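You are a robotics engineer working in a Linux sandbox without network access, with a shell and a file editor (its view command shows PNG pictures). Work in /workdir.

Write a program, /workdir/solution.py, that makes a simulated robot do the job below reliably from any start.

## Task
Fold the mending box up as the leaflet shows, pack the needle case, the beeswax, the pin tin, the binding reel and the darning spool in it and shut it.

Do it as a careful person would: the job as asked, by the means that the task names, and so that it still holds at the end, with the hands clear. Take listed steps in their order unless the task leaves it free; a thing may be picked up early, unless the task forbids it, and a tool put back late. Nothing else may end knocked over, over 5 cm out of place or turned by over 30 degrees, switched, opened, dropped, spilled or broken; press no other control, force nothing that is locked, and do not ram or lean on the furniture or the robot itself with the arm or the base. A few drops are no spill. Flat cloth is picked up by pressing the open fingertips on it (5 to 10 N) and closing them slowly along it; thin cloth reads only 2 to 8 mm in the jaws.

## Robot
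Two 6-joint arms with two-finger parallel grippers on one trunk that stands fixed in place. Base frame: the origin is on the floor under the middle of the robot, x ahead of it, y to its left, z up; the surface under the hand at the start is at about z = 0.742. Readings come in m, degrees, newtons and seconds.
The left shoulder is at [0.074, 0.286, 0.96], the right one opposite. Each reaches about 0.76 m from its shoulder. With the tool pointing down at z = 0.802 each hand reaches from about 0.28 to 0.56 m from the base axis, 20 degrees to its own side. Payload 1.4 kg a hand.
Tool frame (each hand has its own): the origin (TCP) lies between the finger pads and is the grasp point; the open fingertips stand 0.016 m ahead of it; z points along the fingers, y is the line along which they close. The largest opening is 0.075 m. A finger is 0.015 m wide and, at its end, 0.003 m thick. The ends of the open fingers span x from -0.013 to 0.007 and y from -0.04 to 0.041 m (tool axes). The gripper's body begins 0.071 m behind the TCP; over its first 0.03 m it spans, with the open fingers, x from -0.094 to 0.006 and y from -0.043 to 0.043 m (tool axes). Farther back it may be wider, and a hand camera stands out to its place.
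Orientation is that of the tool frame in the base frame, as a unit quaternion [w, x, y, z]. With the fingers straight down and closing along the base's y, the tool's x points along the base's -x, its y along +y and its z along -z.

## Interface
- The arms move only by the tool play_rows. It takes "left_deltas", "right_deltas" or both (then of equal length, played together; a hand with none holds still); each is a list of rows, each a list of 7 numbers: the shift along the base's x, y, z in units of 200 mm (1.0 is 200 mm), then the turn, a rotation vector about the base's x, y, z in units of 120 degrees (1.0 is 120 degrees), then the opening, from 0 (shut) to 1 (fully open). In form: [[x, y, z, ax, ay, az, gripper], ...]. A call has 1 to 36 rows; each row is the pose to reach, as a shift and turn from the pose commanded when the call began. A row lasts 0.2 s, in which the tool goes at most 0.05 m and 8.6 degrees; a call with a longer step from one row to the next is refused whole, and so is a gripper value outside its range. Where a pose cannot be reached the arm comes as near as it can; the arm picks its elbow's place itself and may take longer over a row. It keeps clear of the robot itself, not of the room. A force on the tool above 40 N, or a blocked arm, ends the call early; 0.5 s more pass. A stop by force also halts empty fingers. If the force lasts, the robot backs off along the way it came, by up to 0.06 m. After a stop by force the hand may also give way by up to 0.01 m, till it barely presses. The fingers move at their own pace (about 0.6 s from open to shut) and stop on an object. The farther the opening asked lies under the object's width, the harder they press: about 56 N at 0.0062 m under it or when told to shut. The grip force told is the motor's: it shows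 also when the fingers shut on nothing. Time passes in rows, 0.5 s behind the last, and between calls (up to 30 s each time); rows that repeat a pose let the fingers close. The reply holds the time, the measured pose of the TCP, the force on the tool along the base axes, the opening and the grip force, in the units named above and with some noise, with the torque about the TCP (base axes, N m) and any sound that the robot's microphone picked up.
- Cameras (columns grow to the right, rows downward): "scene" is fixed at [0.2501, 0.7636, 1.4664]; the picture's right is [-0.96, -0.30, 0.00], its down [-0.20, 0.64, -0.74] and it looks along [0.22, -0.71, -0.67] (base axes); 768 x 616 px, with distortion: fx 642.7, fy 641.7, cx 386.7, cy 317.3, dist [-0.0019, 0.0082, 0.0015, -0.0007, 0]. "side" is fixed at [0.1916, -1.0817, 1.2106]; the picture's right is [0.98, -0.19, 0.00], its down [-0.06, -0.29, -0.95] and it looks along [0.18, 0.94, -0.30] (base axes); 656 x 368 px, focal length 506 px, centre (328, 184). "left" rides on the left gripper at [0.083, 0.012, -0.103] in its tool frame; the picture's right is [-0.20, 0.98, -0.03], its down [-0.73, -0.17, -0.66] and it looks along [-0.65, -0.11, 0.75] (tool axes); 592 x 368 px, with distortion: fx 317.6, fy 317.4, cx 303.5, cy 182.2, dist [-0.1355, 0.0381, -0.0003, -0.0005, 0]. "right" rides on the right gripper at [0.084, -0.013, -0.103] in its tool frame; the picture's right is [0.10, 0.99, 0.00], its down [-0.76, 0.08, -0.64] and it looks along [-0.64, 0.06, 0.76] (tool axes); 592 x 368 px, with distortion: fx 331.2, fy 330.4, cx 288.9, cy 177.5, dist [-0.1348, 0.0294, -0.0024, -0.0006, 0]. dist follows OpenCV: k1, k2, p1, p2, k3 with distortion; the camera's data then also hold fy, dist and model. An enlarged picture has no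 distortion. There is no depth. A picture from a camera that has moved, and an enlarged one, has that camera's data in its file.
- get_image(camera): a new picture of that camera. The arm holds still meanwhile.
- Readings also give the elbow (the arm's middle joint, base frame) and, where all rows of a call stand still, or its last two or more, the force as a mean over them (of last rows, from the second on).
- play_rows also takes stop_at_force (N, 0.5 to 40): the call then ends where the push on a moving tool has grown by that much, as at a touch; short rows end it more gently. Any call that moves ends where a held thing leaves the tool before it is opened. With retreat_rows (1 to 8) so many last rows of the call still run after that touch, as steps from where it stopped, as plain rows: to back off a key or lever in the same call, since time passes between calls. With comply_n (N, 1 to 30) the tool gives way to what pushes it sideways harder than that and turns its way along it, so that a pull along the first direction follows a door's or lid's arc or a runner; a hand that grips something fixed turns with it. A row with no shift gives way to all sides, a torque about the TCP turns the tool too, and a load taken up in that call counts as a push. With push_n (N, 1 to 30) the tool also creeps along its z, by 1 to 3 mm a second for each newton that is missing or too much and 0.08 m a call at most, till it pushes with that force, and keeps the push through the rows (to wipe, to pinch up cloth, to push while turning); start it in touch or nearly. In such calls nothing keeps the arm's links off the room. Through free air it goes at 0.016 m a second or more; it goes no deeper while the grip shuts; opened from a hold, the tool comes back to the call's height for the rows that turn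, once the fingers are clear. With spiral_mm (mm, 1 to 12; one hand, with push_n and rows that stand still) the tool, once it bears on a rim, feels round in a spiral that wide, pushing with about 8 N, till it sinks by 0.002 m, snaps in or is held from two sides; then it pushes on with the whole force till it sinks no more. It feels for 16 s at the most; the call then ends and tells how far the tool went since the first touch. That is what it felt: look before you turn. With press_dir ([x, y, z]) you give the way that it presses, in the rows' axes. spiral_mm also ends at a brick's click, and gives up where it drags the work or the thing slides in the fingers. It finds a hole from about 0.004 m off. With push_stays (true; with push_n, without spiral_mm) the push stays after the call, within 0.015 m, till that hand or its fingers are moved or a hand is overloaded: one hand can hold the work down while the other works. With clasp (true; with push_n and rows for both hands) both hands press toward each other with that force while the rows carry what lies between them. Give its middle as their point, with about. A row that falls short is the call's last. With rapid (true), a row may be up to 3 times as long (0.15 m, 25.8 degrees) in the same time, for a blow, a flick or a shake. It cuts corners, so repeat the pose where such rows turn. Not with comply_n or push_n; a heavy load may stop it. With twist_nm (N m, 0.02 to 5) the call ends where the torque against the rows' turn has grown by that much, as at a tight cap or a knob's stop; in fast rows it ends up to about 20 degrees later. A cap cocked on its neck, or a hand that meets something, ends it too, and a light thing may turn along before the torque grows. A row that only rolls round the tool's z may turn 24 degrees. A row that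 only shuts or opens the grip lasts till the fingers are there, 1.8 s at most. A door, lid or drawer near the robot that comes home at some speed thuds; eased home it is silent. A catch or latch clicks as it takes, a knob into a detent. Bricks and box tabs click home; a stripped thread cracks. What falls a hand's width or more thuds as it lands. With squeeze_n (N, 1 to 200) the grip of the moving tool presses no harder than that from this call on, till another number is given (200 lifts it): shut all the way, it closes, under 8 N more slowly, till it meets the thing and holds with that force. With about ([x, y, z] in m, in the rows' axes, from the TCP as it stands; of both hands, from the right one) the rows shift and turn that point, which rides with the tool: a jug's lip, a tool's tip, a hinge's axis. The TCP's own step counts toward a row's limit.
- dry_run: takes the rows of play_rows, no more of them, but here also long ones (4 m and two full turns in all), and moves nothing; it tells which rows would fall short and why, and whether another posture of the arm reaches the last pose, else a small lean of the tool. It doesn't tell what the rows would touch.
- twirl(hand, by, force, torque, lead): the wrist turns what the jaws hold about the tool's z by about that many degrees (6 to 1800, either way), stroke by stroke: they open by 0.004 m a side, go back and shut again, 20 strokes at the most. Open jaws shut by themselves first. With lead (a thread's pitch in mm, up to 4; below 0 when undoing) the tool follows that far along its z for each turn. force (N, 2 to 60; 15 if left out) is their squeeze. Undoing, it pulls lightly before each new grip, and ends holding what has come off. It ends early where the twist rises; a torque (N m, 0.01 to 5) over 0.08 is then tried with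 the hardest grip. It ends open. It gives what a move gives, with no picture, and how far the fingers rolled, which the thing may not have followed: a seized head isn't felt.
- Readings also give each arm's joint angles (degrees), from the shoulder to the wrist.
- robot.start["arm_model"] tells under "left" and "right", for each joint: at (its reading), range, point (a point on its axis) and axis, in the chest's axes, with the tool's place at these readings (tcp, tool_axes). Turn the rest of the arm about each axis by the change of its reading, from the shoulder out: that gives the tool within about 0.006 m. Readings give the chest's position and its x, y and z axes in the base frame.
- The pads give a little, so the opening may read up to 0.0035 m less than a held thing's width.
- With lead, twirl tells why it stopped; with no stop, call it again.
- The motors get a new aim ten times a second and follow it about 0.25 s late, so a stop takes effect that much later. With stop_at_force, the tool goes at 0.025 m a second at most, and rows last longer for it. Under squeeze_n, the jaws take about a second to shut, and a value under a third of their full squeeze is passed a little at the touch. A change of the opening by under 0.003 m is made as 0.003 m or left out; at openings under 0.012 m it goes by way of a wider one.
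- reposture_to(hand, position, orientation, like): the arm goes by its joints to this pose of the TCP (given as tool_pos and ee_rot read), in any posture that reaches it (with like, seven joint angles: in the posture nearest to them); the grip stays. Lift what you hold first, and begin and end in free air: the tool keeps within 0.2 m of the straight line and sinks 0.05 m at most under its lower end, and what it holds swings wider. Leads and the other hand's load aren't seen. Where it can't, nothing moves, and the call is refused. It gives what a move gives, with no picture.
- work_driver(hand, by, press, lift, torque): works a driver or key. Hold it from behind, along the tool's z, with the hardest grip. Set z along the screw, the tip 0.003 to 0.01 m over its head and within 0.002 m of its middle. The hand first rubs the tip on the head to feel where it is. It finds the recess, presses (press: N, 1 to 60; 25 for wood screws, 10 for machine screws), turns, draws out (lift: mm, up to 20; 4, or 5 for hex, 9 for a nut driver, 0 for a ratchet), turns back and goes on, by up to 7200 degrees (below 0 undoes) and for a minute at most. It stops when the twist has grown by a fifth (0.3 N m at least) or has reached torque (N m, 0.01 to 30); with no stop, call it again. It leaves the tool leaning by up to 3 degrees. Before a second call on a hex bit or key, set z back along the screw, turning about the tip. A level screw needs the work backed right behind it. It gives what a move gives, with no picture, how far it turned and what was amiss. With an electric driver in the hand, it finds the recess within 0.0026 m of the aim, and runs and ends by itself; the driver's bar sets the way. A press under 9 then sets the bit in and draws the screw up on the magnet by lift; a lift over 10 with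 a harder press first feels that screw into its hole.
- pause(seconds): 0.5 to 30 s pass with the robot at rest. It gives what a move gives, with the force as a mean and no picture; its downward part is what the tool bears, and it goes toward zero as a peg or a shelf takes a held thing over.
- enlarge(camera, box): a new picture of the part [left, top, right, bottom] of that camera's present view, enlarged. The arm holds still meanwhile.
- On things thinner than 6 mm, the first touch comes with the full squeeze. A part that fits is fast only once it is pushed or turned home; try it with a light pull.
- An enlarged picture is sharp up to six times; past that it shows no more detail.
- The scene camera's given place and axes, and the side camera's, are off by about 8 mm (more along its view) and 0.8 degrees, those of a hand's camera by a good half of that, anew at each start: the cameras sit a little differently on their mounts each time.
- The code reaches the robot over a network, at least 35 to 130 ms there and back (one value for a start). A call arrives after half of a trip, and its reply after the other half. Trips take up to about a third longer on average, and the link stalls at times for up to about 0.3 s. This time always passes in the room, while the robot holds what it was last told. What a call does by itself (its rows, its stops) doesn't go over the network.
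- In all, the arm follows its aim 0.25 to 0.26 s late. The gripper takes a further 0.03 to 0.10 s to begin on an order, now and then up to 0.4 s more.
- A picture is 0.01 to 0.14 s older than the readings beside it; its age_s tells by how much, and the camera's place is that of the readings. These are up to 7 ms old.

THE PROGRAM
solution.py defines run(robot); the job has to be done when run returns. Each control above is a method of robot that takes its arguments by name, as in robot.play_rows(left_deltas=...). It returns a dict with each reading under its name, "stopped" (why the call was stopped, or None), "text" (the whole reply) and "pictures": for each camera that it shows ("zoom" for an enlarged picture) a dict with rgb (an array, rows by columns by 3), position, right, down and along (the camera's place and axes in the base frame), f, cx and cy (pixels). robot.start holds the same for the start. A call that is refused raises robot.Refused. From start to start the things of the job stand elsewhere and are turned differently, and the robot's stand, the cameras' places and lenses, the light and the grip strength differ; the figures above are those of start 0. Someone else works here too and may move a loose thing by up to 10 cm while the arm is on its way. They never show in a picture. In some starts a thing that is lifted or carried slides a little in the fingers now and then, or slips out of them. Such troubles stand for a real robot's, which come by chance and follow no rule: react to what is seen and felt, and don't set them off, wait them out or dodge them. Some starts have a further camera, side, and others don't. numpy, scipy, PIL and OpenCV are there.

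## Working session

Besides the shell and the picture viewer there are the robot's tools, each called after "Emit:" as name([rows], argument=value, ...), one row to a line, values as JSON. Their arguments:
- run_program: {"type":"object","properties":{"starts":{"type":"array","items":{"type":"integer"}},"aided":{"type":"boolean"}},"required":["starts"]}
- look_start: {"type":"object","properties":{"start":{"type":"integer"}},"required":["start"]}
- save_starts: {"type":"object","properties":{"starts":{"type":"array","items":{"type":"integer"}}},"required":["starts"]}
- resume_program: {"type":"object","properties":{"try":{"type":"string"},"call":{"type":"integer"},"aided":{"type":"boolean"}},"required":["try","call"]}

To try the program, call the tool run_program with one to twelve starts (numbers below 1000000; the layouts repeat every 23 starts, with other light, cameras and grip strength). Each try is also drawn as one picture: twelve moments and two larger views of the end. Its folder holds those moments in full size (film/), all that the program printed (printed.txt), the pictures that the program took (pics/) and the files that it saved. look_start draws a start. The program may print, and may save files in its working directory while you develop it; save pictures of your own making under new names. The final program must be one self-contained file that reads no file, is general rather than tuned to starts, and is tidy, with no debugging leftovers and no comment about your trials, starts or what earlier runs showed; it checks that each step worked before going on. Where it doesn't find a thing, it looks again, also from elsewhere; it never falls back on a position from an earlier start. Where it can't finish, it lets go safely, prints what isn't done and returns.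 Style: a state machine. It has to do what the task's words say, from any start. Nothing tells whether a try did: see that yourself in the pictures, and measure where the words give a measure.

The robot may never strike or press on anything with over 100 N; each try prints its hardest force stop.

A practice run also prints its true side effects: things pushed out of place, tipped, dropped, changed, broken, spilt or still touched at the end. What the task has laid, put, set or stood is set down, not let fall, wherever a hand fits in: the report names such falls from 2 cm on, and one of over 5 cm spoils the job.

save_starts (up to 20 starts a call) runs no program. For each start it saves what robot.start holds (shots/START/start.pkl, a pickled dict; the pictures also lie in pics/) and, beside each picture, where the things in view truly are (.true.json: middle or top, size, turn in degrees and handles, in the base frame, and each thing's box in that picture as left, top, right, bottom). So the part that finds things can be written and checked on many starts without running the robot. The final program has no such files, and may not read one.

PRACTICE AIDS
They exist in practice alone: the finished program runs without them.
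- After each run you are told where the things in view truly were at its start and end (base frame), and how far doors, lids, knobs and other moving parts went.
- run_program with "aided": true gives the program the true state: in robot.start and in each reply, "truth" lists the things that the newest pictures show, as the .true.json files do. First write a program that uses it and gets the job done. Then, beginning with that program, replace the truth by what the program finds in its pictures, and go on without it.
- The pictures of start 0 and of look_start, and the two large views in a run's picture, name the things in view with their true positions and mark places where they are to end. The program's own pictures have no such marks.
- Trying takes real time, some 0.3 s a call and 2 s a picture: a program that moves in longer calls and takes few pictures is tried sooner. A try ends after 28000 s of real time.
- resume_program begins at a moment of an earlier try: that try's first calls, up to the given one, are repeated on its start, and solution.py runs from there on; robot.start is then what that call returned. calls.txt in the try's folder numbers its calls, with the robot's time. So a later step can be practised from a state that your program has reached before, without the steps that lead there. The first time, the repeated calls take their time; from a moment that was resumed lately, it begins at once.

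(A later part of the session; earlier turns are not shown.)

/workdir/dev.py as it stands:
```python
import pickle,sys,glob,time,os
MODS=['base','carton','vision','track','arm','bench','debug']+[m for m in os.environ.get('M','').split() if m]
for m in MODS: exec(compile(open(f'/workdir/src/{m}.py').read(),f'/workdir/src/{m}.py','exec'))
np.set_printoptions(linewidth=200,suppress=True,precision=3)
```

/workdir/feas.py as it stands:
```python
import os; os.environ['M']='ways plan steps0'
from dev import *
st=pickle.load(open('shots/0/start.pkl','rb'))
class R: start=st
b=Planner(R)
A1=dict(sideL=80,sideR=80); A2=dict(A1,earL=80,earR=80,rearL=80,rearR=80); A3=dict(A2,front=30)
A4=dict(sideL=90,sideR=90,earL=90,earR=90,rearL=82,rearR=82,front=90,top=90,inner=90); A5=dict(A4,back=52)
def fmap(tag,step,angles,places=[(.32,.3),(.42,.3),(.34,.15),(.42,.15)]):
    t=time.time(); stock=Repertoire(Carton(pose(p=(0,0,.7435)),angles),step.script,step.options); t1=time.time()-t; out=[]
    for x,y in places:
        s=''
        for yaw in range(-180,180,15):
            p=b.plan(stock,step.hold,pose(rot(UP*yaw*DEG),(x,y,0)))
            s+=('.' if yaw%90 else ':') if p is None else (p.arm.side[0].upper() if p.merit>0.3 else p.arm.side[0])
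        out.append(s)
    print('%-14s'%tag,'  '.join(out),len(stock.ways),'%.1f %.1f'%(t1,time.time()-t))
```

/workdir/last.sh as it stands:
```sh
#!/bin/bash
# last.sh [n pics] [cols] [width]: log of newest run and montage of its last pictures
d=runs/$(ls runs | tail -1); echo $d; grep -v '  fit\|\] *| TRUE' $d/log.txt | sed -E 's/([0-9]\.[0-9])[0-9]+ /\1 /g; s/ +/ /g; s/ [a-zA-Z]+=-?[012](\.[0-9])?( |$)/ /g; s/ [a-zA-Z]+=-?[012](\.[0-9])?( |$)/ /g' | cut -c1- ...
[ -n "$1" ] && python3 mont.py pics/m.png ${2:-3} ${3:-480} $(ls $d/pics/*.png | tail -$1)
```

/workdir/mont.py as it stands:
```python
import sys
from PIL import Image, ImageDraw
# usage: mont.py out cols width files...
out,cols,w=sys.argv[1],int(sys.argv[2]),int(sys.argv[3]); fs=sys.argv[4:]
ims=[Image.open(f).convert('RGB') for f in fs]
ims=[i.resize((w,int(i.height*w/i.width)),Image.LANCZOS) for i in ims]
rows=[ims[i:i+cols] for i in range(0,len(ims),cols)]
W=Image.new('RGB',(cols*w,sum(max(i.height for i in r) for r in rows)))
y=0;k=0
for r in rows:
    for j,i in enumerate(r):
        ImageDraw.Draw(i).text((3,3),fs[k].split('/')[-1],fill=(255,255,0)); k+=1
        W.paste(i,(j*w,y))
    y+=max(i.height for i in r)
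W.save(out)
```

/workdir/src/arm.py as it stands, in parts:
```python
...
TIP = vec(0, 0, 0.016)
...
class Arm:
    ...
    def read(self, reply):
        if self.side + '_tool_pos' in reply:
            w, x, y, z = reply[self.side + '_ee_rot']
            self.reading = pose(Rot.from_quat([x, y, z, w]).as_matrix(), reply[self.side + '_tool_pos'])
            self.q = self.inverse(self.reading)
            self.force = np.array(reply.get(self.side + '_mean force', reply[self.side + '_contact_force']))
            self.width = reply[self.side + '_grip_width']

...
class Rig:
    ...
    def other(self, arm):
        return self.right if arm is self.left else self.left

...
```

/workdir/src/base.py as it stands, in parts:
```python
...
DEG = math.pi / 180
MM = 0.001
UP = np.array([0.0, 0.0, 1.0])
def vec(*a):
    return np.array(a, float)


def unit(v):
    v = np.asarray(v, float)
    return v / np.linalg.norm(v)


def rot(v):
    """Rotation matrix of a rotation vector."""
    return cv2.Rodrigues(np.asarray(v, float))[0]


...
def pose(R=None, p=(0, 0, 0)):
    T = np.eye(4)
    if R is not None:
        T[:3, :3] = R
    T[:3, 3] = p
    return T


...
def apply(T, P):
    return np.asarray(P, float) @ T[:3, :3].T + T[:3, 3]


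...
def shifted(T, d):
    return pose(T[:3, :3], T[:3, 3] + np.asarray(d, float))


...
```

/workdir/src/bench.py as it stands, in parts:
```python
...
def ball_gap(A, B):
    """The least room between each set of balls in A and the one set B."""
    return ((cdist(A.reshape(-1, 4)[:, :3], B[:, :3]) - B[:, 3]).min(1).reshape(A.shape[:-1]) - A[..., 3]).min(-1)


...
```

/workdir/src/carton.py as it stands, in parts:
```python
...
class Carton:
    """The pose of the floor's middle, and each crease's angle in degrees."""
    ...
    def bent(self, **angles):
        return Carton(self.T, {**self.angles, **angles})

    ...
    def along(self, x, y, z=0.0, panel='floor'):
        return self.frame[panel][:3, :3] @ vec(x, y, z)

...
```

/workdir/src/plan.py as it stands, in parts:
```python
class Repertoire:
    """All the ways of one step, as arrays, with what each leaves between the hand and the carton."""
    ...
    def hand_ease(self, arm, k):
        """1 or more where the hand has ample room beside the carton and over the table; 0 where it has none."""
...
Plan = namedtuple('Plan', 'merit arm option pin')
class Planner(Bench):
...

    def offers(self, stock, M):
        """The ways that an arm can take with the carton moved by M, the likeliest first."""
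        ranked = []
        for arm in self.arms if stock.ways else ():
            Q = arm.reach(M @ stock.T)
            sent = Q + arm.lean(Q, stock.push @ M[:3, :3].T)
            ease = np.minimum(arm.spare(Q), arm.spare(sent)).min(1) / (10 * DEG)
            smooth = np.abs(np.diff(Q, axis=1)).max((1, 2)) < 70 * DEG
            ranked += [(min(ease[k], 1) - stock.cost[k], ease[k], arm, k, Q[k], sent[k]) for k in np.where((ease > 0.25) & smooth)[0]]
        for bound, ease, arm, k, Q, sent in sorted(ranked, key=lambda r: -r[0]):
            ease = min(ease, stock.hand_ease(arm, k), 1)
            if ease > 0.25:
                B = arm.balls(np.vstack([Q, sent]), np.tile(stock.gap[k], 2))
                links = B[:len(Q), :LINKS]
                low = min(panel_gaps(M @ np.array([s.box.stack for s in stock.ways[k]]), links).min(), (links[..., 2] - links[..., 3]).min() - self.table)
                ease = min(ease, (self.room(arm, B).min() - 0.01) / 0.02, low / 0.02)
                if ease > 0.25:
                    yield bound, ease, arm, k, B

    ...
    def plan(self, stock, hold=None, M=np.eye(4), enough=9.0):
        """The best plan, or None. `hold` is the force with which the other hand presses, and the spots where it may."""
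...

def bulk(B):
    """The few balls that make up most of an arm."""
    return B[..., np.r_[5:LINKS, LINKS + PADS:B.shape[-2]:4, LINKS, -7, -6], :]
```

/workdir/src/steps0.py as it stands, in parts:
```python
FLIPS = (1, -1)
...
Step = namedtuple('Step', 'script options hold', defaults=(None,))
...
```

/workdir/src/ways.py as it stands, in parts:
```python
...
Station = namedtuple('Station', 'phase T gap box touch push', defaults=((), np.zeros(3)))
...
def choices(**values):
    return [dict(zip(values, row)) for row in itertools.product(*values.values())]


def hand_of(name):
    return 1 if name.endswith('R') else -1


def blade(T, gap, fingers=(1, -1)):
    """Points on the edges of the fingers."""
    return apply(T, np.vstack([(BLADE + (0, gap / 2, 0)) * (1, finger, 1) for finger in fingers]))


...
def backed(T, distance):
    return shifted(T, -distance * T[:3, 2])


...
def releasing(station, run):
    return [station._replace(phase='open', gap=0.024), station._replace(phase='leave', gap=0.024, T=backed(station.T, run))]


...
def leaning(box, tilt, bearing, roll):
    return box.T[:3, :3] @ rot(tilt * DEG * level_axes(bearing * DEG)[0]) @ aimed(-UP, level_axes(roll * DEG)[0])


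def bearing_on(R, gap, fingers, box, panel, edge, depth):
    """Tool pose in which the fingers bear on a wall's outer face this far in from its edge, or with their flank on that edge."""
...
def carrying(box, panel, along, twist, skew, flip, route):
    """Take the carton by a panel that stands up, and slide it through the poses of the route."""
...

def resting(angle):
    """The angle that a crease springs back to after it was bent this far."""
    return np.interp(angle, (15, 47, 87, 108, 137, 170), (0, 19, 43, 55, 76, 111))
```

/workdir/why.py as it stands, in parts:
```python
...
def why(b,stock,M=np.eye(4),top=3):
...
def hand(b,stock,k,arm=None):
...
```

View /workdir/runs/037_start18/film.png

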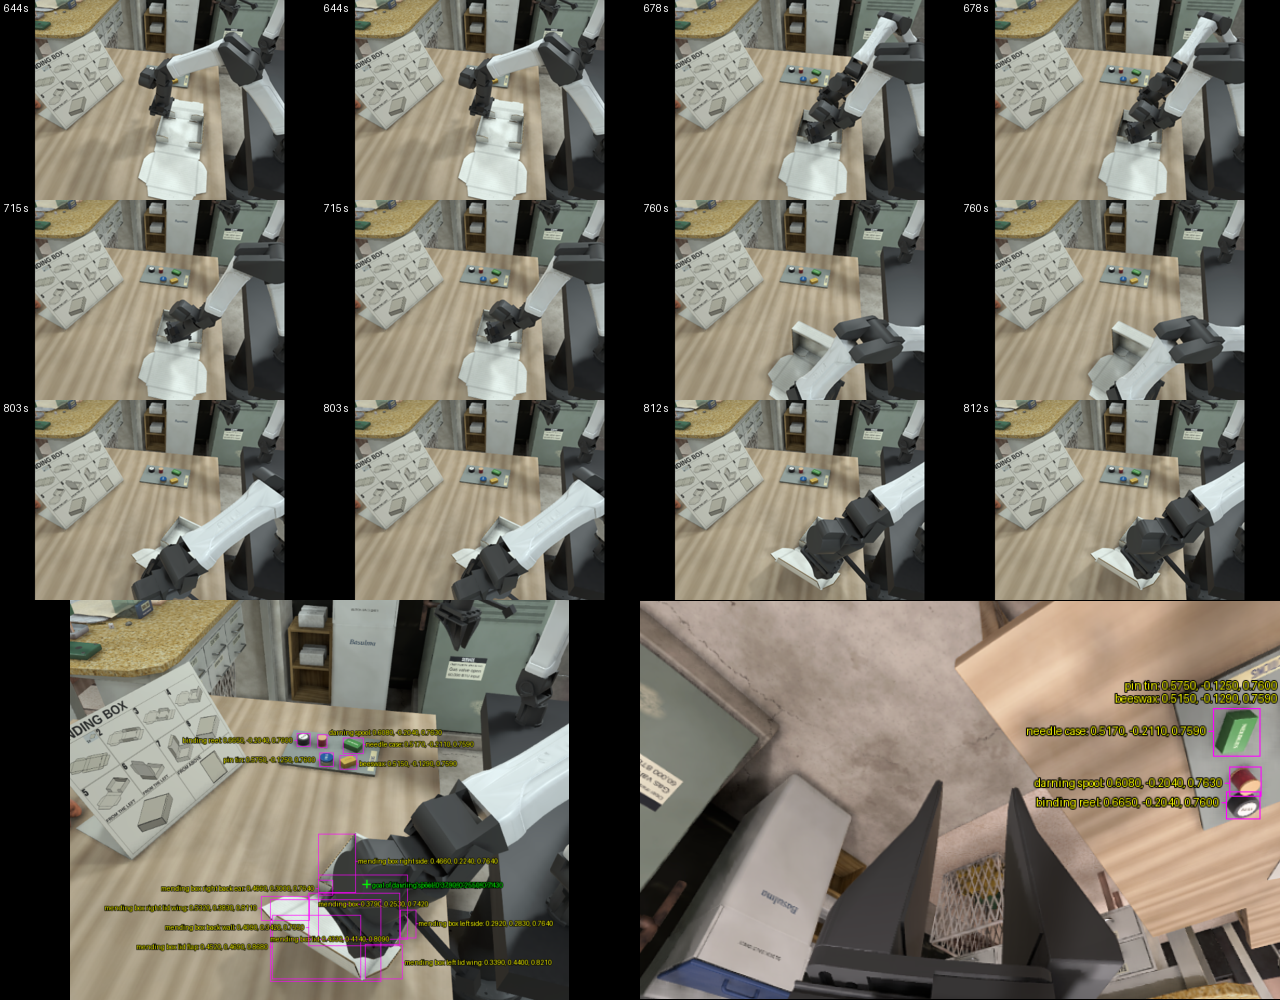

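Emit:
resume_program(try="037_start18", call=520, aided=true)

```text
start 18: the program ran to its end; ended at 922 s after 64 calls; force stops 0; side effects: none; picture: runs/038_start18/film.png
truly, at the start (base frame, m): mending box middle [0.409, 0.192, 0.742], turned -49.0 degrees; needle case middle [0.517, -0.211, 0.759], turned -22.0 degrees; mending box inside top [0.41, 0.193, 0.743], turned -49.0 degrees; beeswax middle [0.515, -0.129, 0.759], turned 44.0 degrees; pin tin middle [0.575, -0.125, 0.76], turned -82.0 degrees; binding reel middle [0.665, -0.204, 0.76], turned 62.0 degrees; darning spool middle [0.608, -0.204, 0.763], turned -128.0 degrees; mending box wall top middle [0.316, 0.111, 0.742], turned to -0.0 degrees (shut 90.0, open 0.0); mending box inner wall middle [0.298, 0.095, 0.742], turned to 0.0 degrees (shut 90.0, open 0.0); mending box front wall middle [0.335, 0.127, 0.742], turned to -0.0 degrees (shut 90.0, open 0.0); mending box right front ear middle [0.408, 0.041, 0.742], turned to -0.0 degrees (shut 90.0, open 0.0); mending box left front ear middle [0.259, 0.211, 0.742], turned to -0.0 degrees (shut 90.0, open 0.0); mending box right side middle [0.483, 0.106, 0.742], turned to 0.0 degrees (shut 90.0, open 0.0); mending box left side middle [0.335, 0.277, 0.742], turned to 0.0 degrees (shut 90.0, open 0.0); mending box back wall middle [0.483, 0.256, 0.742], turned to -0.0 degrees (shut 90.0, open 0.0); mending box right back ear middle [0.557, 0.171, 0.742], turned to 0.0 degrees (shut 90.0, open 0.0)
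truly, at the end (base frame, m): mending box middle [0.367, 0.274, 0.742], turned -95.0 degrees; needle case middle [0.517, -0.211, 0.759], turned -22.0 degrees; mending box inside top [0.369, 0.273, 0.743], turned -95.0 degrees; beeswax middle [0.515, -0.129, 0.759], turned 44.0 degrees; pin tin middle [0.575, -0.125, 0.76], turned -82.0 degrees; binding reel middle [0.665, -0.204, 0.76], turned 62.0 degrees; darning spool middle [0.608, -0.204, 0.763], turned -128.0 degrees; mending box left lid wing middle [0.541, 0.346, 0.819], turned to 88.7 degrees (shut 90.0, open 0.0); mending box left back ear middle [0.446, 0.335, 0.764], turned to 89.7 degrees (shut 90.0, open 0.0); mending box lid middle [0.54, 0.259, 0.804], turned to -1.5 degrees (shut 90.0, open 0.0); mending box back wall middle [0.462, 0.265, 0.754], turned to 33.7 degrees (shut 90.0, open 0.0); mending box left side middle [0.375, 0.365, 0.764], turned to 88.9 degrees (shut 90.0, open 0.0); mending box lid flap middle [0.601, 0.254, 0.859], turned to 52.4 degrees (shut 90.0, open 0.0); mending box right back ear middle [0.434, 0.2, 0.764], turned to 91.6 degrees (shut 90.0, open 0.0); mending box right lid wing middle [0.526, 0.172, 0.819], turned to 87.9 degrees (shut 90.0, open 0.0); mending box left front ear middle [0.3, 0.344, 0.764], turned to 89.5 degrees (shut 90.0, open 0.0)
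truly, parts that move: mending box wall top turns from 90 (shut) to 0 (open) degrees: -0 at the start, -0 to 80.8 on the way, 80.5 at the end; mending box inner wall turns from 90 (shut) to 0 (open) degrees: 0 at the start, 0 to 99.7 on the way, 98.4 at the end; mending box front wall turns from 90 (shut) to 0 (open) degrees: -0 at the start, -0 to 89.5 on the way, 89.4 at the end; mending box right front ear turns from 90 (shut) to 0 (open) degrees: -0 at the start, -0 to 89.5 on the way, 89.5 at the end; mending box left front ear turns from 90 (shut) to 0 (open) degrees: -0 at the start, -0 to 89.5 on the way, 89.5 at the end; mending box right side turns from 90 (shut) to 0 (open) degrees: 0 at the start, 0 to 88.6 on the way, 88.6 at the end; mending box left side turns from 90 (shut) to 0 (open) degrees: 0 at the start, 0 to 89 on the way, 88.9 at the end; mending box back wall turns from 90 (shut) to 0 (open) degrees: -0 at the start, -0 to 37.4 on the way, 33.7 at the end
```

```bash
cd /workdir && N=60 ./last.sh 12 4 400
```

```text
runs/038_start18
[520 0s] == carrying left {'panel': 'front', 'along': -40, 'twist': 0, 'skew': 0, 'flip': 1} 1.0 None
[530 824s] grip err [ 1.8 -0.3 0.89] push [0. 0. 0.] w 8.7 0
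[534 830s] done | TRUE [0.364, 0.279, 0.742] -97.0 0 back=35.8 earL=89.5 front=89.4 inner=98.4 rearL=89.7 rearR=91.6 sideL=88.9 sideR=88.6 top=80.5
[534 830s] == edge_fold left {'panel': 'wingR', 'along': 40, 'skew': -15, 'flip': 1, 'twist': 35, 'sink': 0, 'angle': 100} 0.3 None
[544 849s] grip err [-0.4 -2.4 -1.33] push [0. 0. 0.] w 4.6 back=32.2 wingR=29.1 4
[546 853s] bend err [-2.5 -1.2 -3.55] push [0. 0. 0.] w 4.2 back=32.4 wingR=91.6 1
[550 858s] done | TRUE [0.362, 0.275, 0.742] -95.0 0 back=34 flap=52.5 rearL=89.7 rearR=91.6 sideR=88.6 top=80.5 wingL=48.6 wingR=45.7
[550 858s] SAVED wr
[550 858s] == edge_fold left {'panel': 'wingR', 'along': -40, 'skew': -15, 'flip': 1, 'twist': 0, 'sink': 0, 'angle': 150} 0.9 None
[560 869s] grip err [ 0.5 -1.3 -1.77] push [0. 0. 0.] w 2.3 1
[562 873s] bend err [0.3 1.4 1.76] push [0. 0. 0.] w 2.3 wingR=147.6 1
[567 889s] done | TRUE [0.365, 0.275, 0.742] -95.0 0 back=34.1 flap=52.4 rearL=89.7 rearR=91.6 sideR=88.6 top=80.5 wingL=48.6 wingR=88
[567 889s] == edge_fold left {'panel': 'wingL', 'along': -40, 'skew': 15, 'flip': -1, 'twist': 0, 'sink': 0, 'angle': 150} 0.9 None
[577 902s] grip err [-1.0 -0.4 -1.5 ] push [0. 0. 0.] w 2.3 1
[579 906s] bend err [0.2 0.6 1.26] push [0. 0. 0.] w 2.3 wingL=148.7 0
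[584 922s] done | TRUE [0.367, 0.274, 0.742] -95.0 0 back=33.7 earL=89.5 flap=52.4 rearL=89.7 rearR=91.6 sideL=88.9 wingL=88.7 wingR=87.9
[584 922s] SAVED wings
```

View /workdir/pics/m.png

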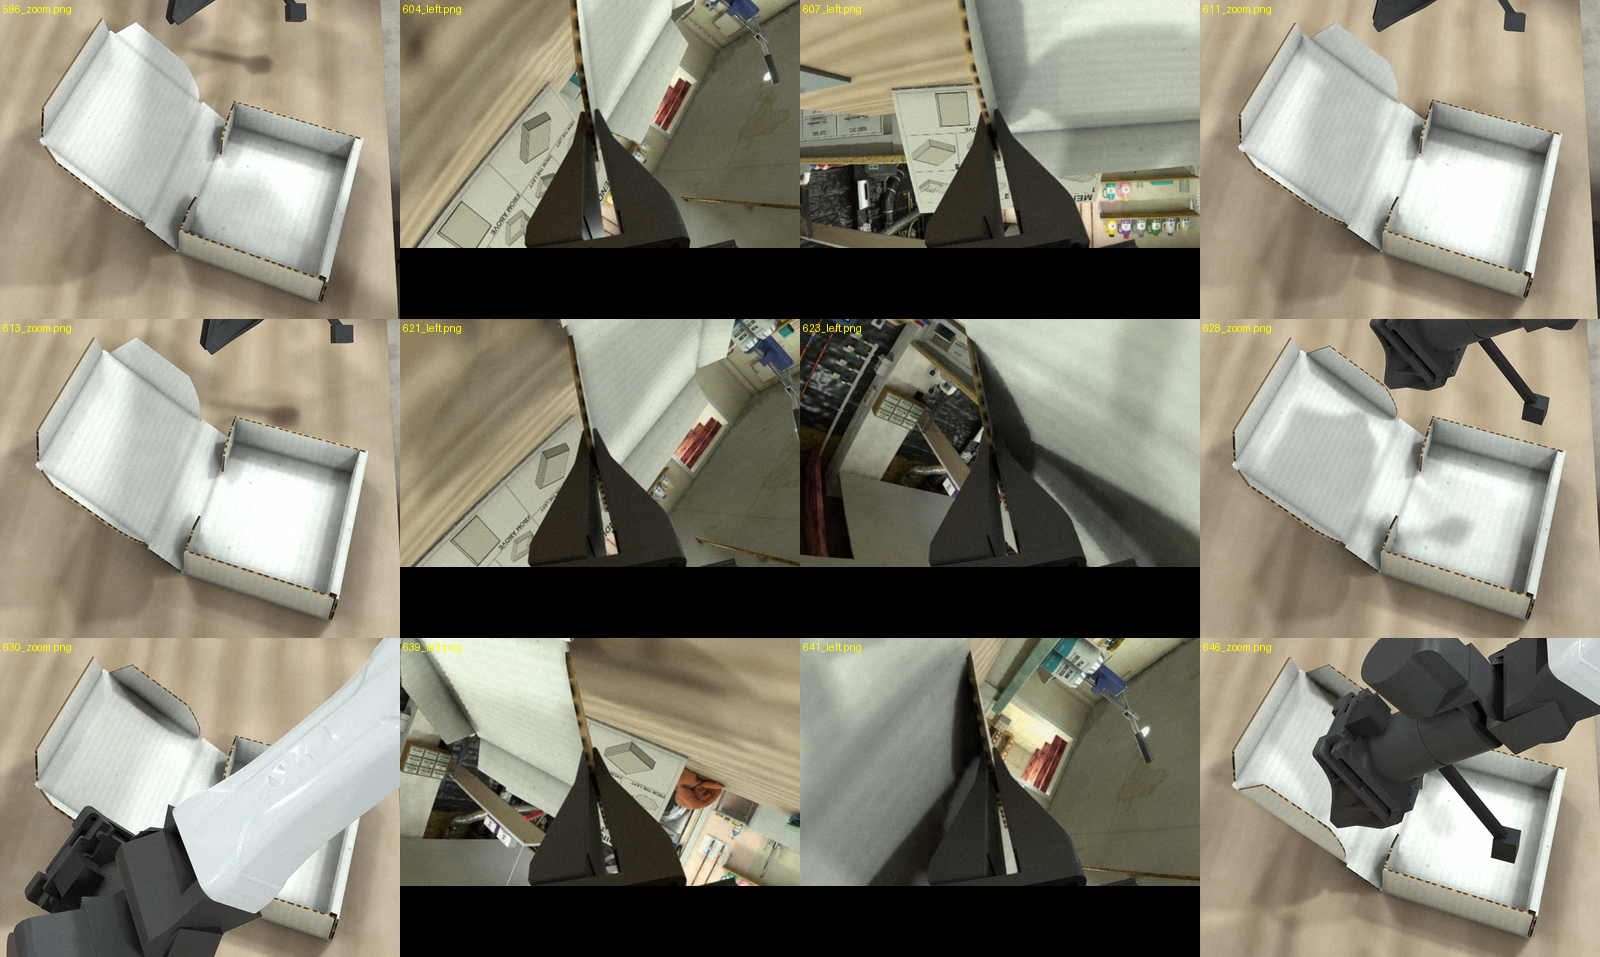

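```bash
cd /workdir
python3 - <<'E'
s=open('src/ways.py').read()
new='''def steadying(box, along, skew, flip, until):
    """Hold the tray by its front wall while the lid comes over, as far as `until` degrees."""
    way = carrying(box, 'front', along, 0, skew, flip, [])[0]
    state = box.bent(back=90, lid=until)
    held = way[3]._replace(box=state)
    free = shifted(held.T, 0.032 * UP - 0.02 * held.T[:3, 2] * (1, 1, 0))
    return way[:4] + [held._replace(phase='open', gap=0.02), held._replace(phase='leave', gap=0.02, T=free),
                      Station('leave', shifted(free, box.along(0, -0.075, 0.01)), 0.02, state.bent(lid=58))], (58 - until) / 80


def lid_push(box, x, tilt, bearing, roll):
    """Shut fingertips bring the lid up and over, and then stand behind the back wall."""
    R = leaning(box, tilt, bearing, roll)

    def at(phase, back, lid, depth):
        state = box.bent(back=back, lid=lid)
        T = bearing_on(R, 0, (1, -1), state, 'lid', (x, 263.2), depth * MM)
        return Station(phase, T, 0.0, state, ['lid', 'flap'], state.along(0, 0, 220 / (143 - depth), 'lid'))

    first = at('near', box['back'], box['lid'], 20)._replace(push=np.zeros(3))
    clear = shifted(first.T, box.along(0, 0.018))
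    way = [first._replace(phase='over', T=shifted(clear, box.along(0, 0.025, 0.03))), first._replace(T=clear)]
    way += [at('raise', *stage, 20) for stage in ((48, 8), (60, 15), (72, 20)) if sum(stage) > box['back'] + box['lid']]
    way += [at('raise', 84, 20, 50), at('raise', 90, 20, 82)] + [at('lower', 90, lid, 85) for lid in (30, 40, 50, 58)]
    state = box.bent(back=90, lid=62)
    T = bearing_on(R, 0, (1, -1), state, 'back', (x, 119.7), 0.012)
    behind, touch = shifted(T, box.along(0, 0.015)), ['lid', 'back', 'rearL', 'rearR']
    way += [Station('round', P, 0.0, state, touch) for P in (shifted(way[-1].T, box.along(0, 0.012, 0.012)), shifted(behind, 0.035 * UP), behind)]
    state = state.bent(lid=90, flap=90)
    return way + [Station('brace', T, 0.0, state, touch, box.along(0, -9)), Station('leave', behind, 0.0, state, touch),
                  Station('leave', backed(behind, 0.05), 0.0, state)], abs(x) / 150 + abs(bearing - 180) / 300


def tucking(box, x, skew, flip):
    """One fingertip holds the lid down, the other bends the flap in and leads it behind the front wall."""
    def at(phase, lid, flap, upper, lower, force):
        state = box.bent(back=90, lid=lid, flap=flap)
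        A, B = state.at(x, 119.7 + upper, -1.5, 'lid'), state.at(x, 119.7 + lower[0], lower[1], 'lid')
        y = flip * unit(A - B)
        R = rot(unit(A - B) * skew * DEG) @ np.column_stack([-flip * box.along(1, 0), y, np.cross(-flip * box.along(1, 0), y)])
        corner = TIP + vec(0.006, 0, 0) * np.sign(skew) * -flip
        return Station(phase, pose(R, (A + B) / 2 - R @ corner), np.linalg.norm(A - B), state,
                       ['lid', 'flap', 'top', 'inner', 'front', 'earL', 'earR'], state.along(0, *force, 'lid'))

    def bending(phase, lid, flap, clear=0):
        lower = 143.5 + (24 * math.cos(flap * DEG) + 1.5) / math.sin(flap * DEG) + clear
        return at(phase, lid, flap, min(lower - 36, 131), (lower, 24), (-max(0, flap - box['flap']) / 6.5, 1.5 if clear else 0.7))

    first = bending('hold', 62, box['flap'], 4)
    above = first._replace(box=first.box.bent(lid=58), push=np.zeros(3))
    way = [above._replace(phase='over', T=shifted(first.T, 0.055 * UP)), above._replace(phase='near', T=shifted(first.T, 0.028 * UP)), first]
    way += [bending('tuck', *stage) for stage in ((63, 70), (65, 90), (68, 110), (74, 110), (80.5, 110)) if stage[1] > box['flap']]
    way += [at('shut', 85, 96, 112, (146, 9), (0, 4)), at('shut', 90, 90, 120, (150, -2), (0, 6)), at('press', 90, 90, 120, (150, -3), (0, 14))]
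    eased = way[-1]._replace(phase='ease', push=np.zeros(3))
    return way + [eased, eased._replace(phase='leave', T=shifted(eased.T, 0.05 * UP))], abs(x) / 150 + abs(skew) / 150


def resting('''
s=s.replace('def resting(',new,1)
open('src/ways.py','w').write(s)
s=open('src/plan.py').read()
s=s.replace("def offers(self, stock, M):","def offers(self, stock, M, arms=None):").replace("for arm in self.arms if stock.ways else ():","for arm in (arms or self.arms) if stock.ways else ():")
s=s.replace('''

def bulk(B)''','''
    def best(self, stock, M, arm, avoid=None):
        """One arm's best way, clear of the balls to avoid: its merit, its options and the balls that it sweeps."""
        best = None
        for bound, ease, _, k, B in self.offers(stock, M, [arm]):
            if best and best[0] >= bound:
                break
            if avoid is not None:
                ease = min(ease, (ball_gap(bulk(B), avoid).min() - 0.012) / 0.025)
            if ease > 0.25 and (best is None or ease - stock.cost[k] > best[0]):
                best = ease - stock.cost[k], stock.options[k], bulk(B).reshape(-1, 4)
        return best

    def duet(self, lead, seconds, M=np.eye(4)):
        """A plan in which one arm takes a way of the first repertoire, and the other one of each of the rest."""
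        plans = []
        for arm in self.arms:
            parts = [self.best(lead, M, arm)]
            for stock in seconds:
                parts.append(parts[-1] and self.best(stock, M, self.other(arm), parts[0][2]))
            if parts[-1]:
                plans.append(Plan(min(part[0] for part in parts), arm, [part[1] for part in parts], None))
        return max(plans, key=lambda plan: plan.merit, default=None)


def bulk(B)''')
open('src/plan.py','w').write(s)
open('src/steps0.py','a').write('''S_LID = Step(lid_push, choices(x=(-30, 0, 30), tilt=(30, 40, 52), bearing=range(120, 241, 20), roll=(-30, 0, 30, 150, 180, 210)))
S_STEADY = Step(steadying, choices(along=(-55, 0, 55), skew=range(-45, 46, 15), flip=FLIPS, until=(30, 40, 58)))
S_TUCK = Step(tucking, choices(x=(-25, 0, 25), skew=range(-45, 46, 15), flip=FLIPS))
''')
E
cat > t1.py <<'E'
from feas import *
box=Carton(pose(p=(0,0,.7435)),dict(A4,rearL=90,rearR=90,back=35,wingL=88,wingR=88,flap=54))
S=[Repertoire(box,s.script,s.options) for s in (S_LID,S_STEADY,S_TUCK)]
for s in S: print(len(s.ways),[ (list(s.options[k].values()),round(e,1)) for k in range(len(s.ways)) if (e:=s.hand_ease(b.left,k))>.25 and s.options[k].get('x',0)==0 and s.options[k].get('until',50)>30][:60])
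for w in tucking(box,0,30,1)[0]: print(w.phase, apply(w.T,TIP)*1000-(0,0,742), w.T[:3,2], round(w.gap*1000), w.push, blade(w.T,w.gap)[:,2].min()*1000-742)
for x,y in [(.32,.3),(.42,.3),(.32,.22),(.42,.22),(.34,.15),(.42,.15)]:
    out=[]
    for f in [lambda M:b.duet(S[0],S[1:],M)]+[lambda M,s=s:b.plan(s,None,M) for s in S[:1]]+[lambda M,s=s:(p:=b.best(s,M,b.right)) and Plan(p[0],b.right,0,0) for s in S[1:]]:
        s=''
        for yaw in range(-180,180,15):
            p=f(pose(rot(UP*yaw*DEG),(x,y,0))); s+=('.' if yaw%90 else ':') if p is None else (p.arm.side[0].upper() if p.merit>0.3 else p.arm.side[0])
        out.append(s)
    print(x,y,*out)
E
python3 t1.py | sed 's/np.float64//g'
```

```text
378 [([0, 30, 120, -30], (1.5)), ([0, 30, 120, 0], (1.6)), ([0, 30, 120, 30], (1.1)), ([0, 30, 120, 180], (0.5)), ([0, 30, 120, 210], (1.2)), ([0, 30, 140, -30], (2.3)), ([0, 30, 140, 0], (2.7)), ([0, 30, 140, 30], (2.3)), ([0, 30, 140, 180], (1.2)), ([0, 30, 140, 210], (2.2)), ([0, 30, 160, -30], (3.6)), ([0, 30, 160, 0], (3.2)), ([0, 30, 160, 30], (2.9)), ([0, 30, 160, 150], (1.1)), ([0, 30, 160, 180], (2.3)), ([0, 30, 160, 210], (3.0)), ([0, 30, 180, -30], (3.5)), ([0, 30, 180, 0], (3.3)), ([0, 30, 180, 30], (2.6)), ([0, 30, 180, 150], (2.6)), ([0, 30, 180, 180], (3.4)), ([0, 30, 180, 210], (3.5)), ([0, 30, 200, -30], (3.0)), ([0, 30, 200, 0], (2.3)), ([0, 30, 200, 30], (1.1)), ([0, 30, 200, 150], (2.9)), ([0, 30, 200, 180], (3.2)), ([0, 30, 200, 210], (3.6)), ([0, 30, 220, -30], (2.2)), ([0, 30, 220, 0], (1.2)), ([0, 30, 220, 150], (2.3)), ([0, 30, 220, 180], (2.7)), ([0, 30, 220, 210], (3.3)), ([0, 30, 240, -30], (1.2)), ([0, 30, 240, 0], (0.5)), ([0, 30, 240, 150], (1.1)), ([0, 30, 240, 180], (1.6)), ([0, 30, 240, 210], (2.5)), ([0, 40, 120, -30], (2.3)), ([0, 40, 120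, 0], (1.6)), ([0, 40, 120, 30], (1.2)), ([0, 40, 120, 210], (0.8)), ([0, 40, 140, -30], (3.0)), ([0, 40, 140, 0], (2.7)), ([0, 40, 140, 30], (2.5)), ([0, 40, 140, 180], (1.3)), ([0, 40, 140, 210], (1.8)), ([0, 40, 160, -30], (4.1)), ([0, 40, 160, 0], (3.5)), ([0, 40, 160, 30], (3.5)), ([0, 40, 160, 150], (1.8)), ([0, 40, 160, 180], (2.5)), ([0, 40, 160, 210], (2.4)), ([0, 40, 180, -30], (3.4)), ([0, 40, 180, 0], (3.9)), ([0, 40, 180, 30], (3.5)), ([0, 40, 180, 150], (3.5)), ([0, 40, 180, 180], (3.9)), ([0, 40, 180, 210], (3.4)), ([0, 40, 200, -30], (2.4))]
126 []
42 [([0, -45, 1], (3.5)), ([0, -30, 1], (4.3)), ([0, -30, -1], (1.1)), ([0, -15, 1], (5.1)), ([0, -15, -1], (2.8)), ([0, 0, 1], (4.4)), ([0, 0, -1], (4.4)), ([0, 15, 1], (2.8)), ([0, 15, -1], (5.1)), ([0, 30, 1], (1.1)), ([0, 30, -1], (3.9)), ([0, 45, -1], (3.5))]
over [ -5.196 -60.488 162.546] [-0.5    0.11  -0.859] 44 [0. 0. 0.] 156.2812982133173
near [ -5.196 -60.488 135.546] [-0.5    0.11  -0.859] 44 [0. 0. 0.] 129.2812982133172
hold [ -5.196 -60.488 107.546] [-0.5    0.11  -0.859] 44 [ 0.    -0.704 -1.324] 101.2812982133172
tuck [ -5.196 -50.018  99.261] [-0.5    0.125 -0.857] 44 [ 0.     1.875 -1.741] 92.56986951941997
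tuck [ -5.196 -43.843  91.078] [-0.5    0.155 -0.852] 44 [ 0.     4.724 -2.975] 83.53995052700543
tuck [ -5.196 -38.097  81.477] [-0.5    0.199 -0.843] 44 [ 0.     7.726 -3.876] 72.686087124967
tuck [ -5.196 -41.319  69.292] [-0.5    0.286 -0.817] 44 [ 0.     8.089 -3.048] 58.06979293285917
tuck [ -5.196 -43.351  55.79 ] [-0.5    0.377 -0.78 ] 44 [ 0.     8.382 -2.112] 42.0746214467282
shut [ -5.196 -52.918  55.09 ] [-0.5    0.182 -0.847] 36 [ 0.    -0.349 -3.985] 47.67487597714387
shut [ -5.196 -58.4    49.4  ] [-0.5   -0.014 -0.866] 30 [ 0. -0. -6.] 46.004113596014804
press [ -5.196 -58.3    49.896] [-0.5   -0.043 -0.865] 30 [  0.  -0. -14.] 45.902973354550795
ease [ -5.196 -58.3    49.896] [-0.5   -0.043 -0.865] 30 [0. 0. 0.] 45.902973354550795
leave [ -5.196 -58.3    99.896] [-0.5   -0.043 -0.865] 30 [0. 0. 0.] 95.90297335455091
0.32 0.3 RRRR..:.....:.....:...RR RRRR..:...LLLLLL..:...RL :.....:.....:.....:..... :...rRRRr...:.RRR.:.....
0.42 0.3 RRRr..:.....:.....:.rRRR RRRr..:....LLLLLL.:.LLLR :.....:.....:.....:..... :.....:.....:.....:.....
0.32 0.22 RRRRr.:.....:.....:...RR RRRRR.:..LLLLLL...:...RR :.....:.....:.....:..... :..rRRRRRR.rRRRRRRR.....
0.42 0.22 RRRR..:.....:.....:.R.RR RRRR..:...LLLLLLL.:.RLRR :.....:.....:.....:..... :..RRRRR....RRRRR.:.....
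0.34 0.15 RRRRR.:...lL:..l..:..rRR RRRRR.:..LLLLLLl..:..rRR :.....:...rR:..r..:..... :.RRRRRRRRRRRRRRRRR.....
0.42 0.15 RRRR..:.....:.....:...RR RRRR..:...LLLLLLl.:.RRRR :.....:.....:.....:..... :.RRRRRRR..RRRRRRR:.....
```

```bash
cd /workdir && cat > t2.py <<'E'
from feas import *
from why import why,hand
box=Carton(pose(p=(0,0,.7435)),dict(A4,rearL=90,rearR=90,back=35,wingL=88,wingR=88,flap=54))
s=Repertoire(box,S_STEADY.script,S_STEADY.options)
print([ (list(s.options[k].values()),round(float(e),1)) for k in range(len(s.ways)) if (e:=s.hand_ease(b.left,k))>0])
for o in (dict(along=55,skew=45,flip=1,until=40),dict(along=55,skew=45,flip=-1,until=40),dict(along=0,skew=0,flip=1,until=30)):
    print(o); hand(b,s,s.options.index(o))
for yaw in (-60,-30,0,30): print(yaw,why(b,s,pose(rot(UP*yaw*DEG),(.34,.2,0)),40)[::8])
E
python3 t2.py
```

```text
[([-55, -45, 1, 30], 0.1), ([-55, 0, 1, 30], 0.8), ([-55, 0, -1, 30], 0.7), ([-55, 15, 1, 30], 1.0), ([-55, 15, -1, 30], 0.1), ([-55, 30, 1, 30], 0.5), ([0, -45, 1, 30], 0.1), ([0, -30, -1, 30], 0.2), ([0, -15, -1, 30], 0.8), ([0, 0, 1, 30], 0.7), ([0, 0, -1, 30], 0.7), ([0, 15, 1, 30], 0.8), ([0, 30, 1, 30], 0.2), ([0, 45, -1, 30], 0.1), ([55, -30, -1, 30], 0.5), ([55, -15, 1, 30], 0.1), ([55, -15, -1, 30], 1.0), ([55, 0, 1, 30], 0.7), ([55, 0, -1, 30], 0.8), ([55, 45, -1, 30], 0.1)]
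{'along': 55, 'skew': 45, 'flip': 1, 'until': 40}
over pads sideR 26.2 low 65.7 | body sideR 76.5 low 55.1 gap 32
near pads sideR 4.6 low 48.0 | body sideR 51.6 low 37.4 gap 32
meet pads sideR -5.6 low 16.3 | body sideR 8.4 low 5.7 gap 32
grip pads sideR -5.6 low 16.3 | body sideR 8.4 low 5.7 gap 0
open pads sideR -5.6 low 16.3 | body flap 6.3 low 5.7 gap 20
leave pads sideR 6.8 low 48.3 | body wingR 29.8 low 37.7 gap 20
leave pads flap 48.3 low 58.3 | body flap 47.6 low 47.7 gap 20
{'along': 55, 'skew': 45, 'flip': -1, 'until': 40}
over pads sideR 26.5 low 66.4 | body sideR 78.1 low 78.5 gap 32
near pads sideR 5.4 low 48.7 | body sideR 53.8 low 60.8 gap 32
meet pads sideR 3.9 low 17.0 | body sideR 13.9 low 29.2 gap 32
grip pads sideR 3.9 low 17.0 | body sideR 13.9 low 29.2 gap 0
open pads sideR 3.9 low 17.0 | body flap -11.0 low 29.2 gap 20
leave pads wingR 13.5 low 49.0 | body flap -11.1 low 61.2 gap 20
leave pads flap 42.6 low 59.0 | body flap 40.6 low 71.2 gap 20
{'along': 0, 'skew': 0, 'flip': 1, 'until': 30}
over pads floor 88.0 low 89.5 | body sideR 106.4 low 140.5 gap 32
near pads floor 63.0 low 64.5 | body sideR 83.8 low 115.5 gap 32
meet pads floor 18.9 low 20.4 | body sideR 42.9 low 71.5 gap 32
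grip pads floor 18.9 low 20.4 | body sideR 42.9 low 71.5 gap 0
open pads floor 18.9 low 20.4 | body flap 12.4 low 71.5 gap 20
leave pads floor 50.9 low 52.4 | body wingR 8.6 low 103.5 gap 20
leave pads flap 42.1 low 62.5 | body flap 39.2 low 113.5 gap 20
-60 [('l', [0, 15, 1, 30], {}), ('r', [0, 30, -1, 30], {'hand': -0.0, 'low': 0.3}), ('r', [55, 15, 1, 30], {'q5': 0.3, 'hand': -0.3, 'low': 0.4}), ('l', [-55, 30, 1, 40], {'hand': -0.7, 'low': -0.1}), ('r', [0, 0, 1, 30], {'q5': -0.9, 'room': 0.3, 'low': -0.4})]
-30 [('l', [0, 15, 1, 30], {}), ('r', [-55, 15, -1, 30], {'hand': 0.1, 'room': 0.1, 'low': 0.0}), ('r', [55, 0, -1, 30], {'low': -0.3}), ('l', [0, 30, 1, 40], {'q3': -0.5, 'hand': -0.7}), ('r', [55, -15, -1, 40], {'hand': -0.7, 'low': -0.4})]
0 [('l', [-55, 15, 1, 30], {}), ('l', [55, -30, 1, 30], {'hand': -0.0}), ('r', [-55, -15, -1, 40], {'q5': 0.5, 'hand': -0.3, 'room': 0.3}), ('r', [0, -30, -1, 40], {'q5': 0.2, 'hand': -0.7, 'low': -0.6}), ('r', [55, -15, -1, 40], {'q5': -0.9, 'hand': -0.7, 'low': 0.0})]
30 [('l', [-55, 15, 1, 30], {}), ('l', [0, -30, -1, 30], {'hand': 0.2}), ('l', [55, -30, 1, 30], {'hand': -0.0}), ('r', [-55, -45, 1, 30], {'hand': 0.1, 'room': -0.1}), ('l', [0, -30, -1, 40], {'hand': -0.7})]
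```

```bash
cd /workdir && python3 - <<'E'
import re
s=open('src/ways.py').read()
a=s.index('def steadying'); e=s.index('def lid_push')
s=s[:a]+'''def steadying(box, side, skew, flip, until):
    """Hold the tray by a side wall while the lid comes over, as far as `until` degrees."""
    way = carrying(box, side, -42, 0, -hand_of(side) * skew, flip, [])[0][:4]
    leaving = releasing(way[-1]._replace(box=box.bent(back=90, lid=until)), 0.06)
    clear = leaving[-1]._replace(T=shifted(leaving[-1].T, box.along(0, -0.02)), box=box.bent(back=90, lid=58))
    return way + leaving + [clear], (58 - until) / 80


'''+s[e:]
open('src/ways.py','w').write(s)
s=open('src/steps0.py').read()
s=s.replace("along=(-55, 0, 55), skew=range(-45, 46, 15), flip=FLIPS, until=(30, 40, 58)","side=('sideL', 'sideR'), skew=(0, 10, 20, 30, 38, 46), flip=FLIPS, until=(30, 40, 58)")
open('src/steps0.py','w').write(s)
E
sed -i "s/^for o in .*/for o in (dict(side='sideR',skew=38,flip=1,until=58),dict(side='sideR',skew=38,flip=-1,until=58)):/" t2.py; sed -i '/^for s in S/d;/^for w in/d' t1.py; python3 t2.py; python3 t1.py
```

```text
[(['sideL', 38, -1, 30], 0.1), (['sideR', 38, 1, 30], 0.1)]
{'side': 'sideR', 'skew': 38, 'flip': 1, 'until': 58}
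over pads top 28.7 low 71.4 | body top 80.4 low 101.6 gap 32
near pads top 7.0 low 51.7 | body top 56.1 low 81.9 gap 32
meet pads inner 0.2 low 16.6 | body top 16.1 low 46.8 gap 32
grip pads inner 0.2 low 16.6 | body top 16.1 low 46.8 gap 0
open pads inner 0.2 low 16.6 | body flap -13.3 low 46.8 gap 24
leave pads flap -1.6 low 63.9 | body flap 19.4 low 94.0 gap 24
leave pads flap 16.6 low 63.9 | body flap 31.8 low 94.0 gap 24
{'side': 'sideR', 'skew': 38, 'flip': -1, 'until': 58}
over pads top 28.5 low 70.8 | body top 78.7 low 73.3 gap 32
near pads top 6.3 low 51.1 | body top 53.8 low 53.6 gap 32
meet pads earR -6.0 low 16.0 | body top 10.6 low 18.5 gap 32
grip pads earR -6.0 low 16.0 | body top 10.6 low 18.5 gap 0
open pads earR -6.0 low 16.0 | body top 10.6 low 18.5 gap 24
leave pads flap 19.0 low 63.3 | body flap 32.4 low 65.8 gap 24
leave pads top 31.1 low 63.3 | body flap 52.3 low 65.8 gap 24
-60 [('r', ['sideR', 38, 1, 30], {'hand': 0.1}), ('l', ['sideR', 30, 1, 40], {'hand': -1.0}), ('l', ['sideL', 20, -1, 30], {'hand': -1.2, 'room': -1.4, 'low': 0.5}), ('r', ['sideL', 30, -1, 40], {'hand': -1.0, 'room': -1.4}), ('l', ['sideL', 0, 1, 30], {'q5': -1.2, 'hand': -1.5, 'room': -0.0, 'low': -0.2})]
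-30 [('l', ['sideR', 38, 1, 30], {'q5': 0.5, 'hand': 0.1}), ('r', ['sideL', 38, -1, 40], {'hand': -0.8, 'room': -0.8}), ('l', ['sideR', 38, 1, 58], {'q5': 0.5, 'hand': -1.1}), ('l', ['sideL', 30, -1, 40], {'q5': -0.1, 'hand': -1.0, 'room': -1.4}), ('l', ['sideL', 0, 1, 30], {'hand': -1.5, 'room': 0.4})]
0 [('r', ['sideL', 38, -1, 30], {'hand': 0.1}), ('r', ['sideL', 30, -1, 30], {'hand': -0.9}), ('l', ['sideR', 20, 1, 30], {'q5': -0.3, 'hand': -1.2}), ('l', ['sideR', 0, -1, 30], {'hand': -1.5}), ('r', ['sideL', 46, -1, 58], {'hand': -1.6})]
30 [('r', ['sideL', 38, -1, 30], {'hand': 0.1}), ('r', ['sideL', 30, -1, 30], {'hand': -0.9}), ('r', ['sideR', 30, 1, 40], {'q2': -1.3, 'hand': -1.0}), ('l', ['sideR', 0, -1, 30], {'hand': -1.5}), ('l', ['sideR', 20, -1, 30], {'q2': 0.4, 'q3': -0.7, 'hand': -1.5})]
0.32 0.3 :.....:.....:.....:..... RRRR..:...LLLLLL..:...RL :.....:.....:.....:..... :...rRRRr...:.RRR.:.....
0.42 0.3 :.....:.....:.....:..... RRRr..:....LLLLLL.:.LLLR :.....:.....:.....:..... :.....:.....:.....:.....
0.32 0.22 :.....:.....:.....:..... RRRRR.:..LLLLLL...:...RR :.....:.....:.....:..... :..rRRRRRR.rRRRRRRR.....
0.42 0.22 :.....:.....:.....:..... RRRR..:...LLLLLLL.:.RLRR :.....:.....:.....:..... :..RRRRR....RRRRR.:.....
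0.34 0.15 :.....:.....:.....:..... RRRRR.:..LLLLLLl..:..rRR :.....:.....:.....:..... :.RRRRRRRRRRRRRRRRR.....
0.42 0.15 :.....:.....:.....:..... RRRR..:...LLLLLLl.:.RRRR :.....:.....:.....:..... :.RRRRRRR..RRRRRRR:.....
```

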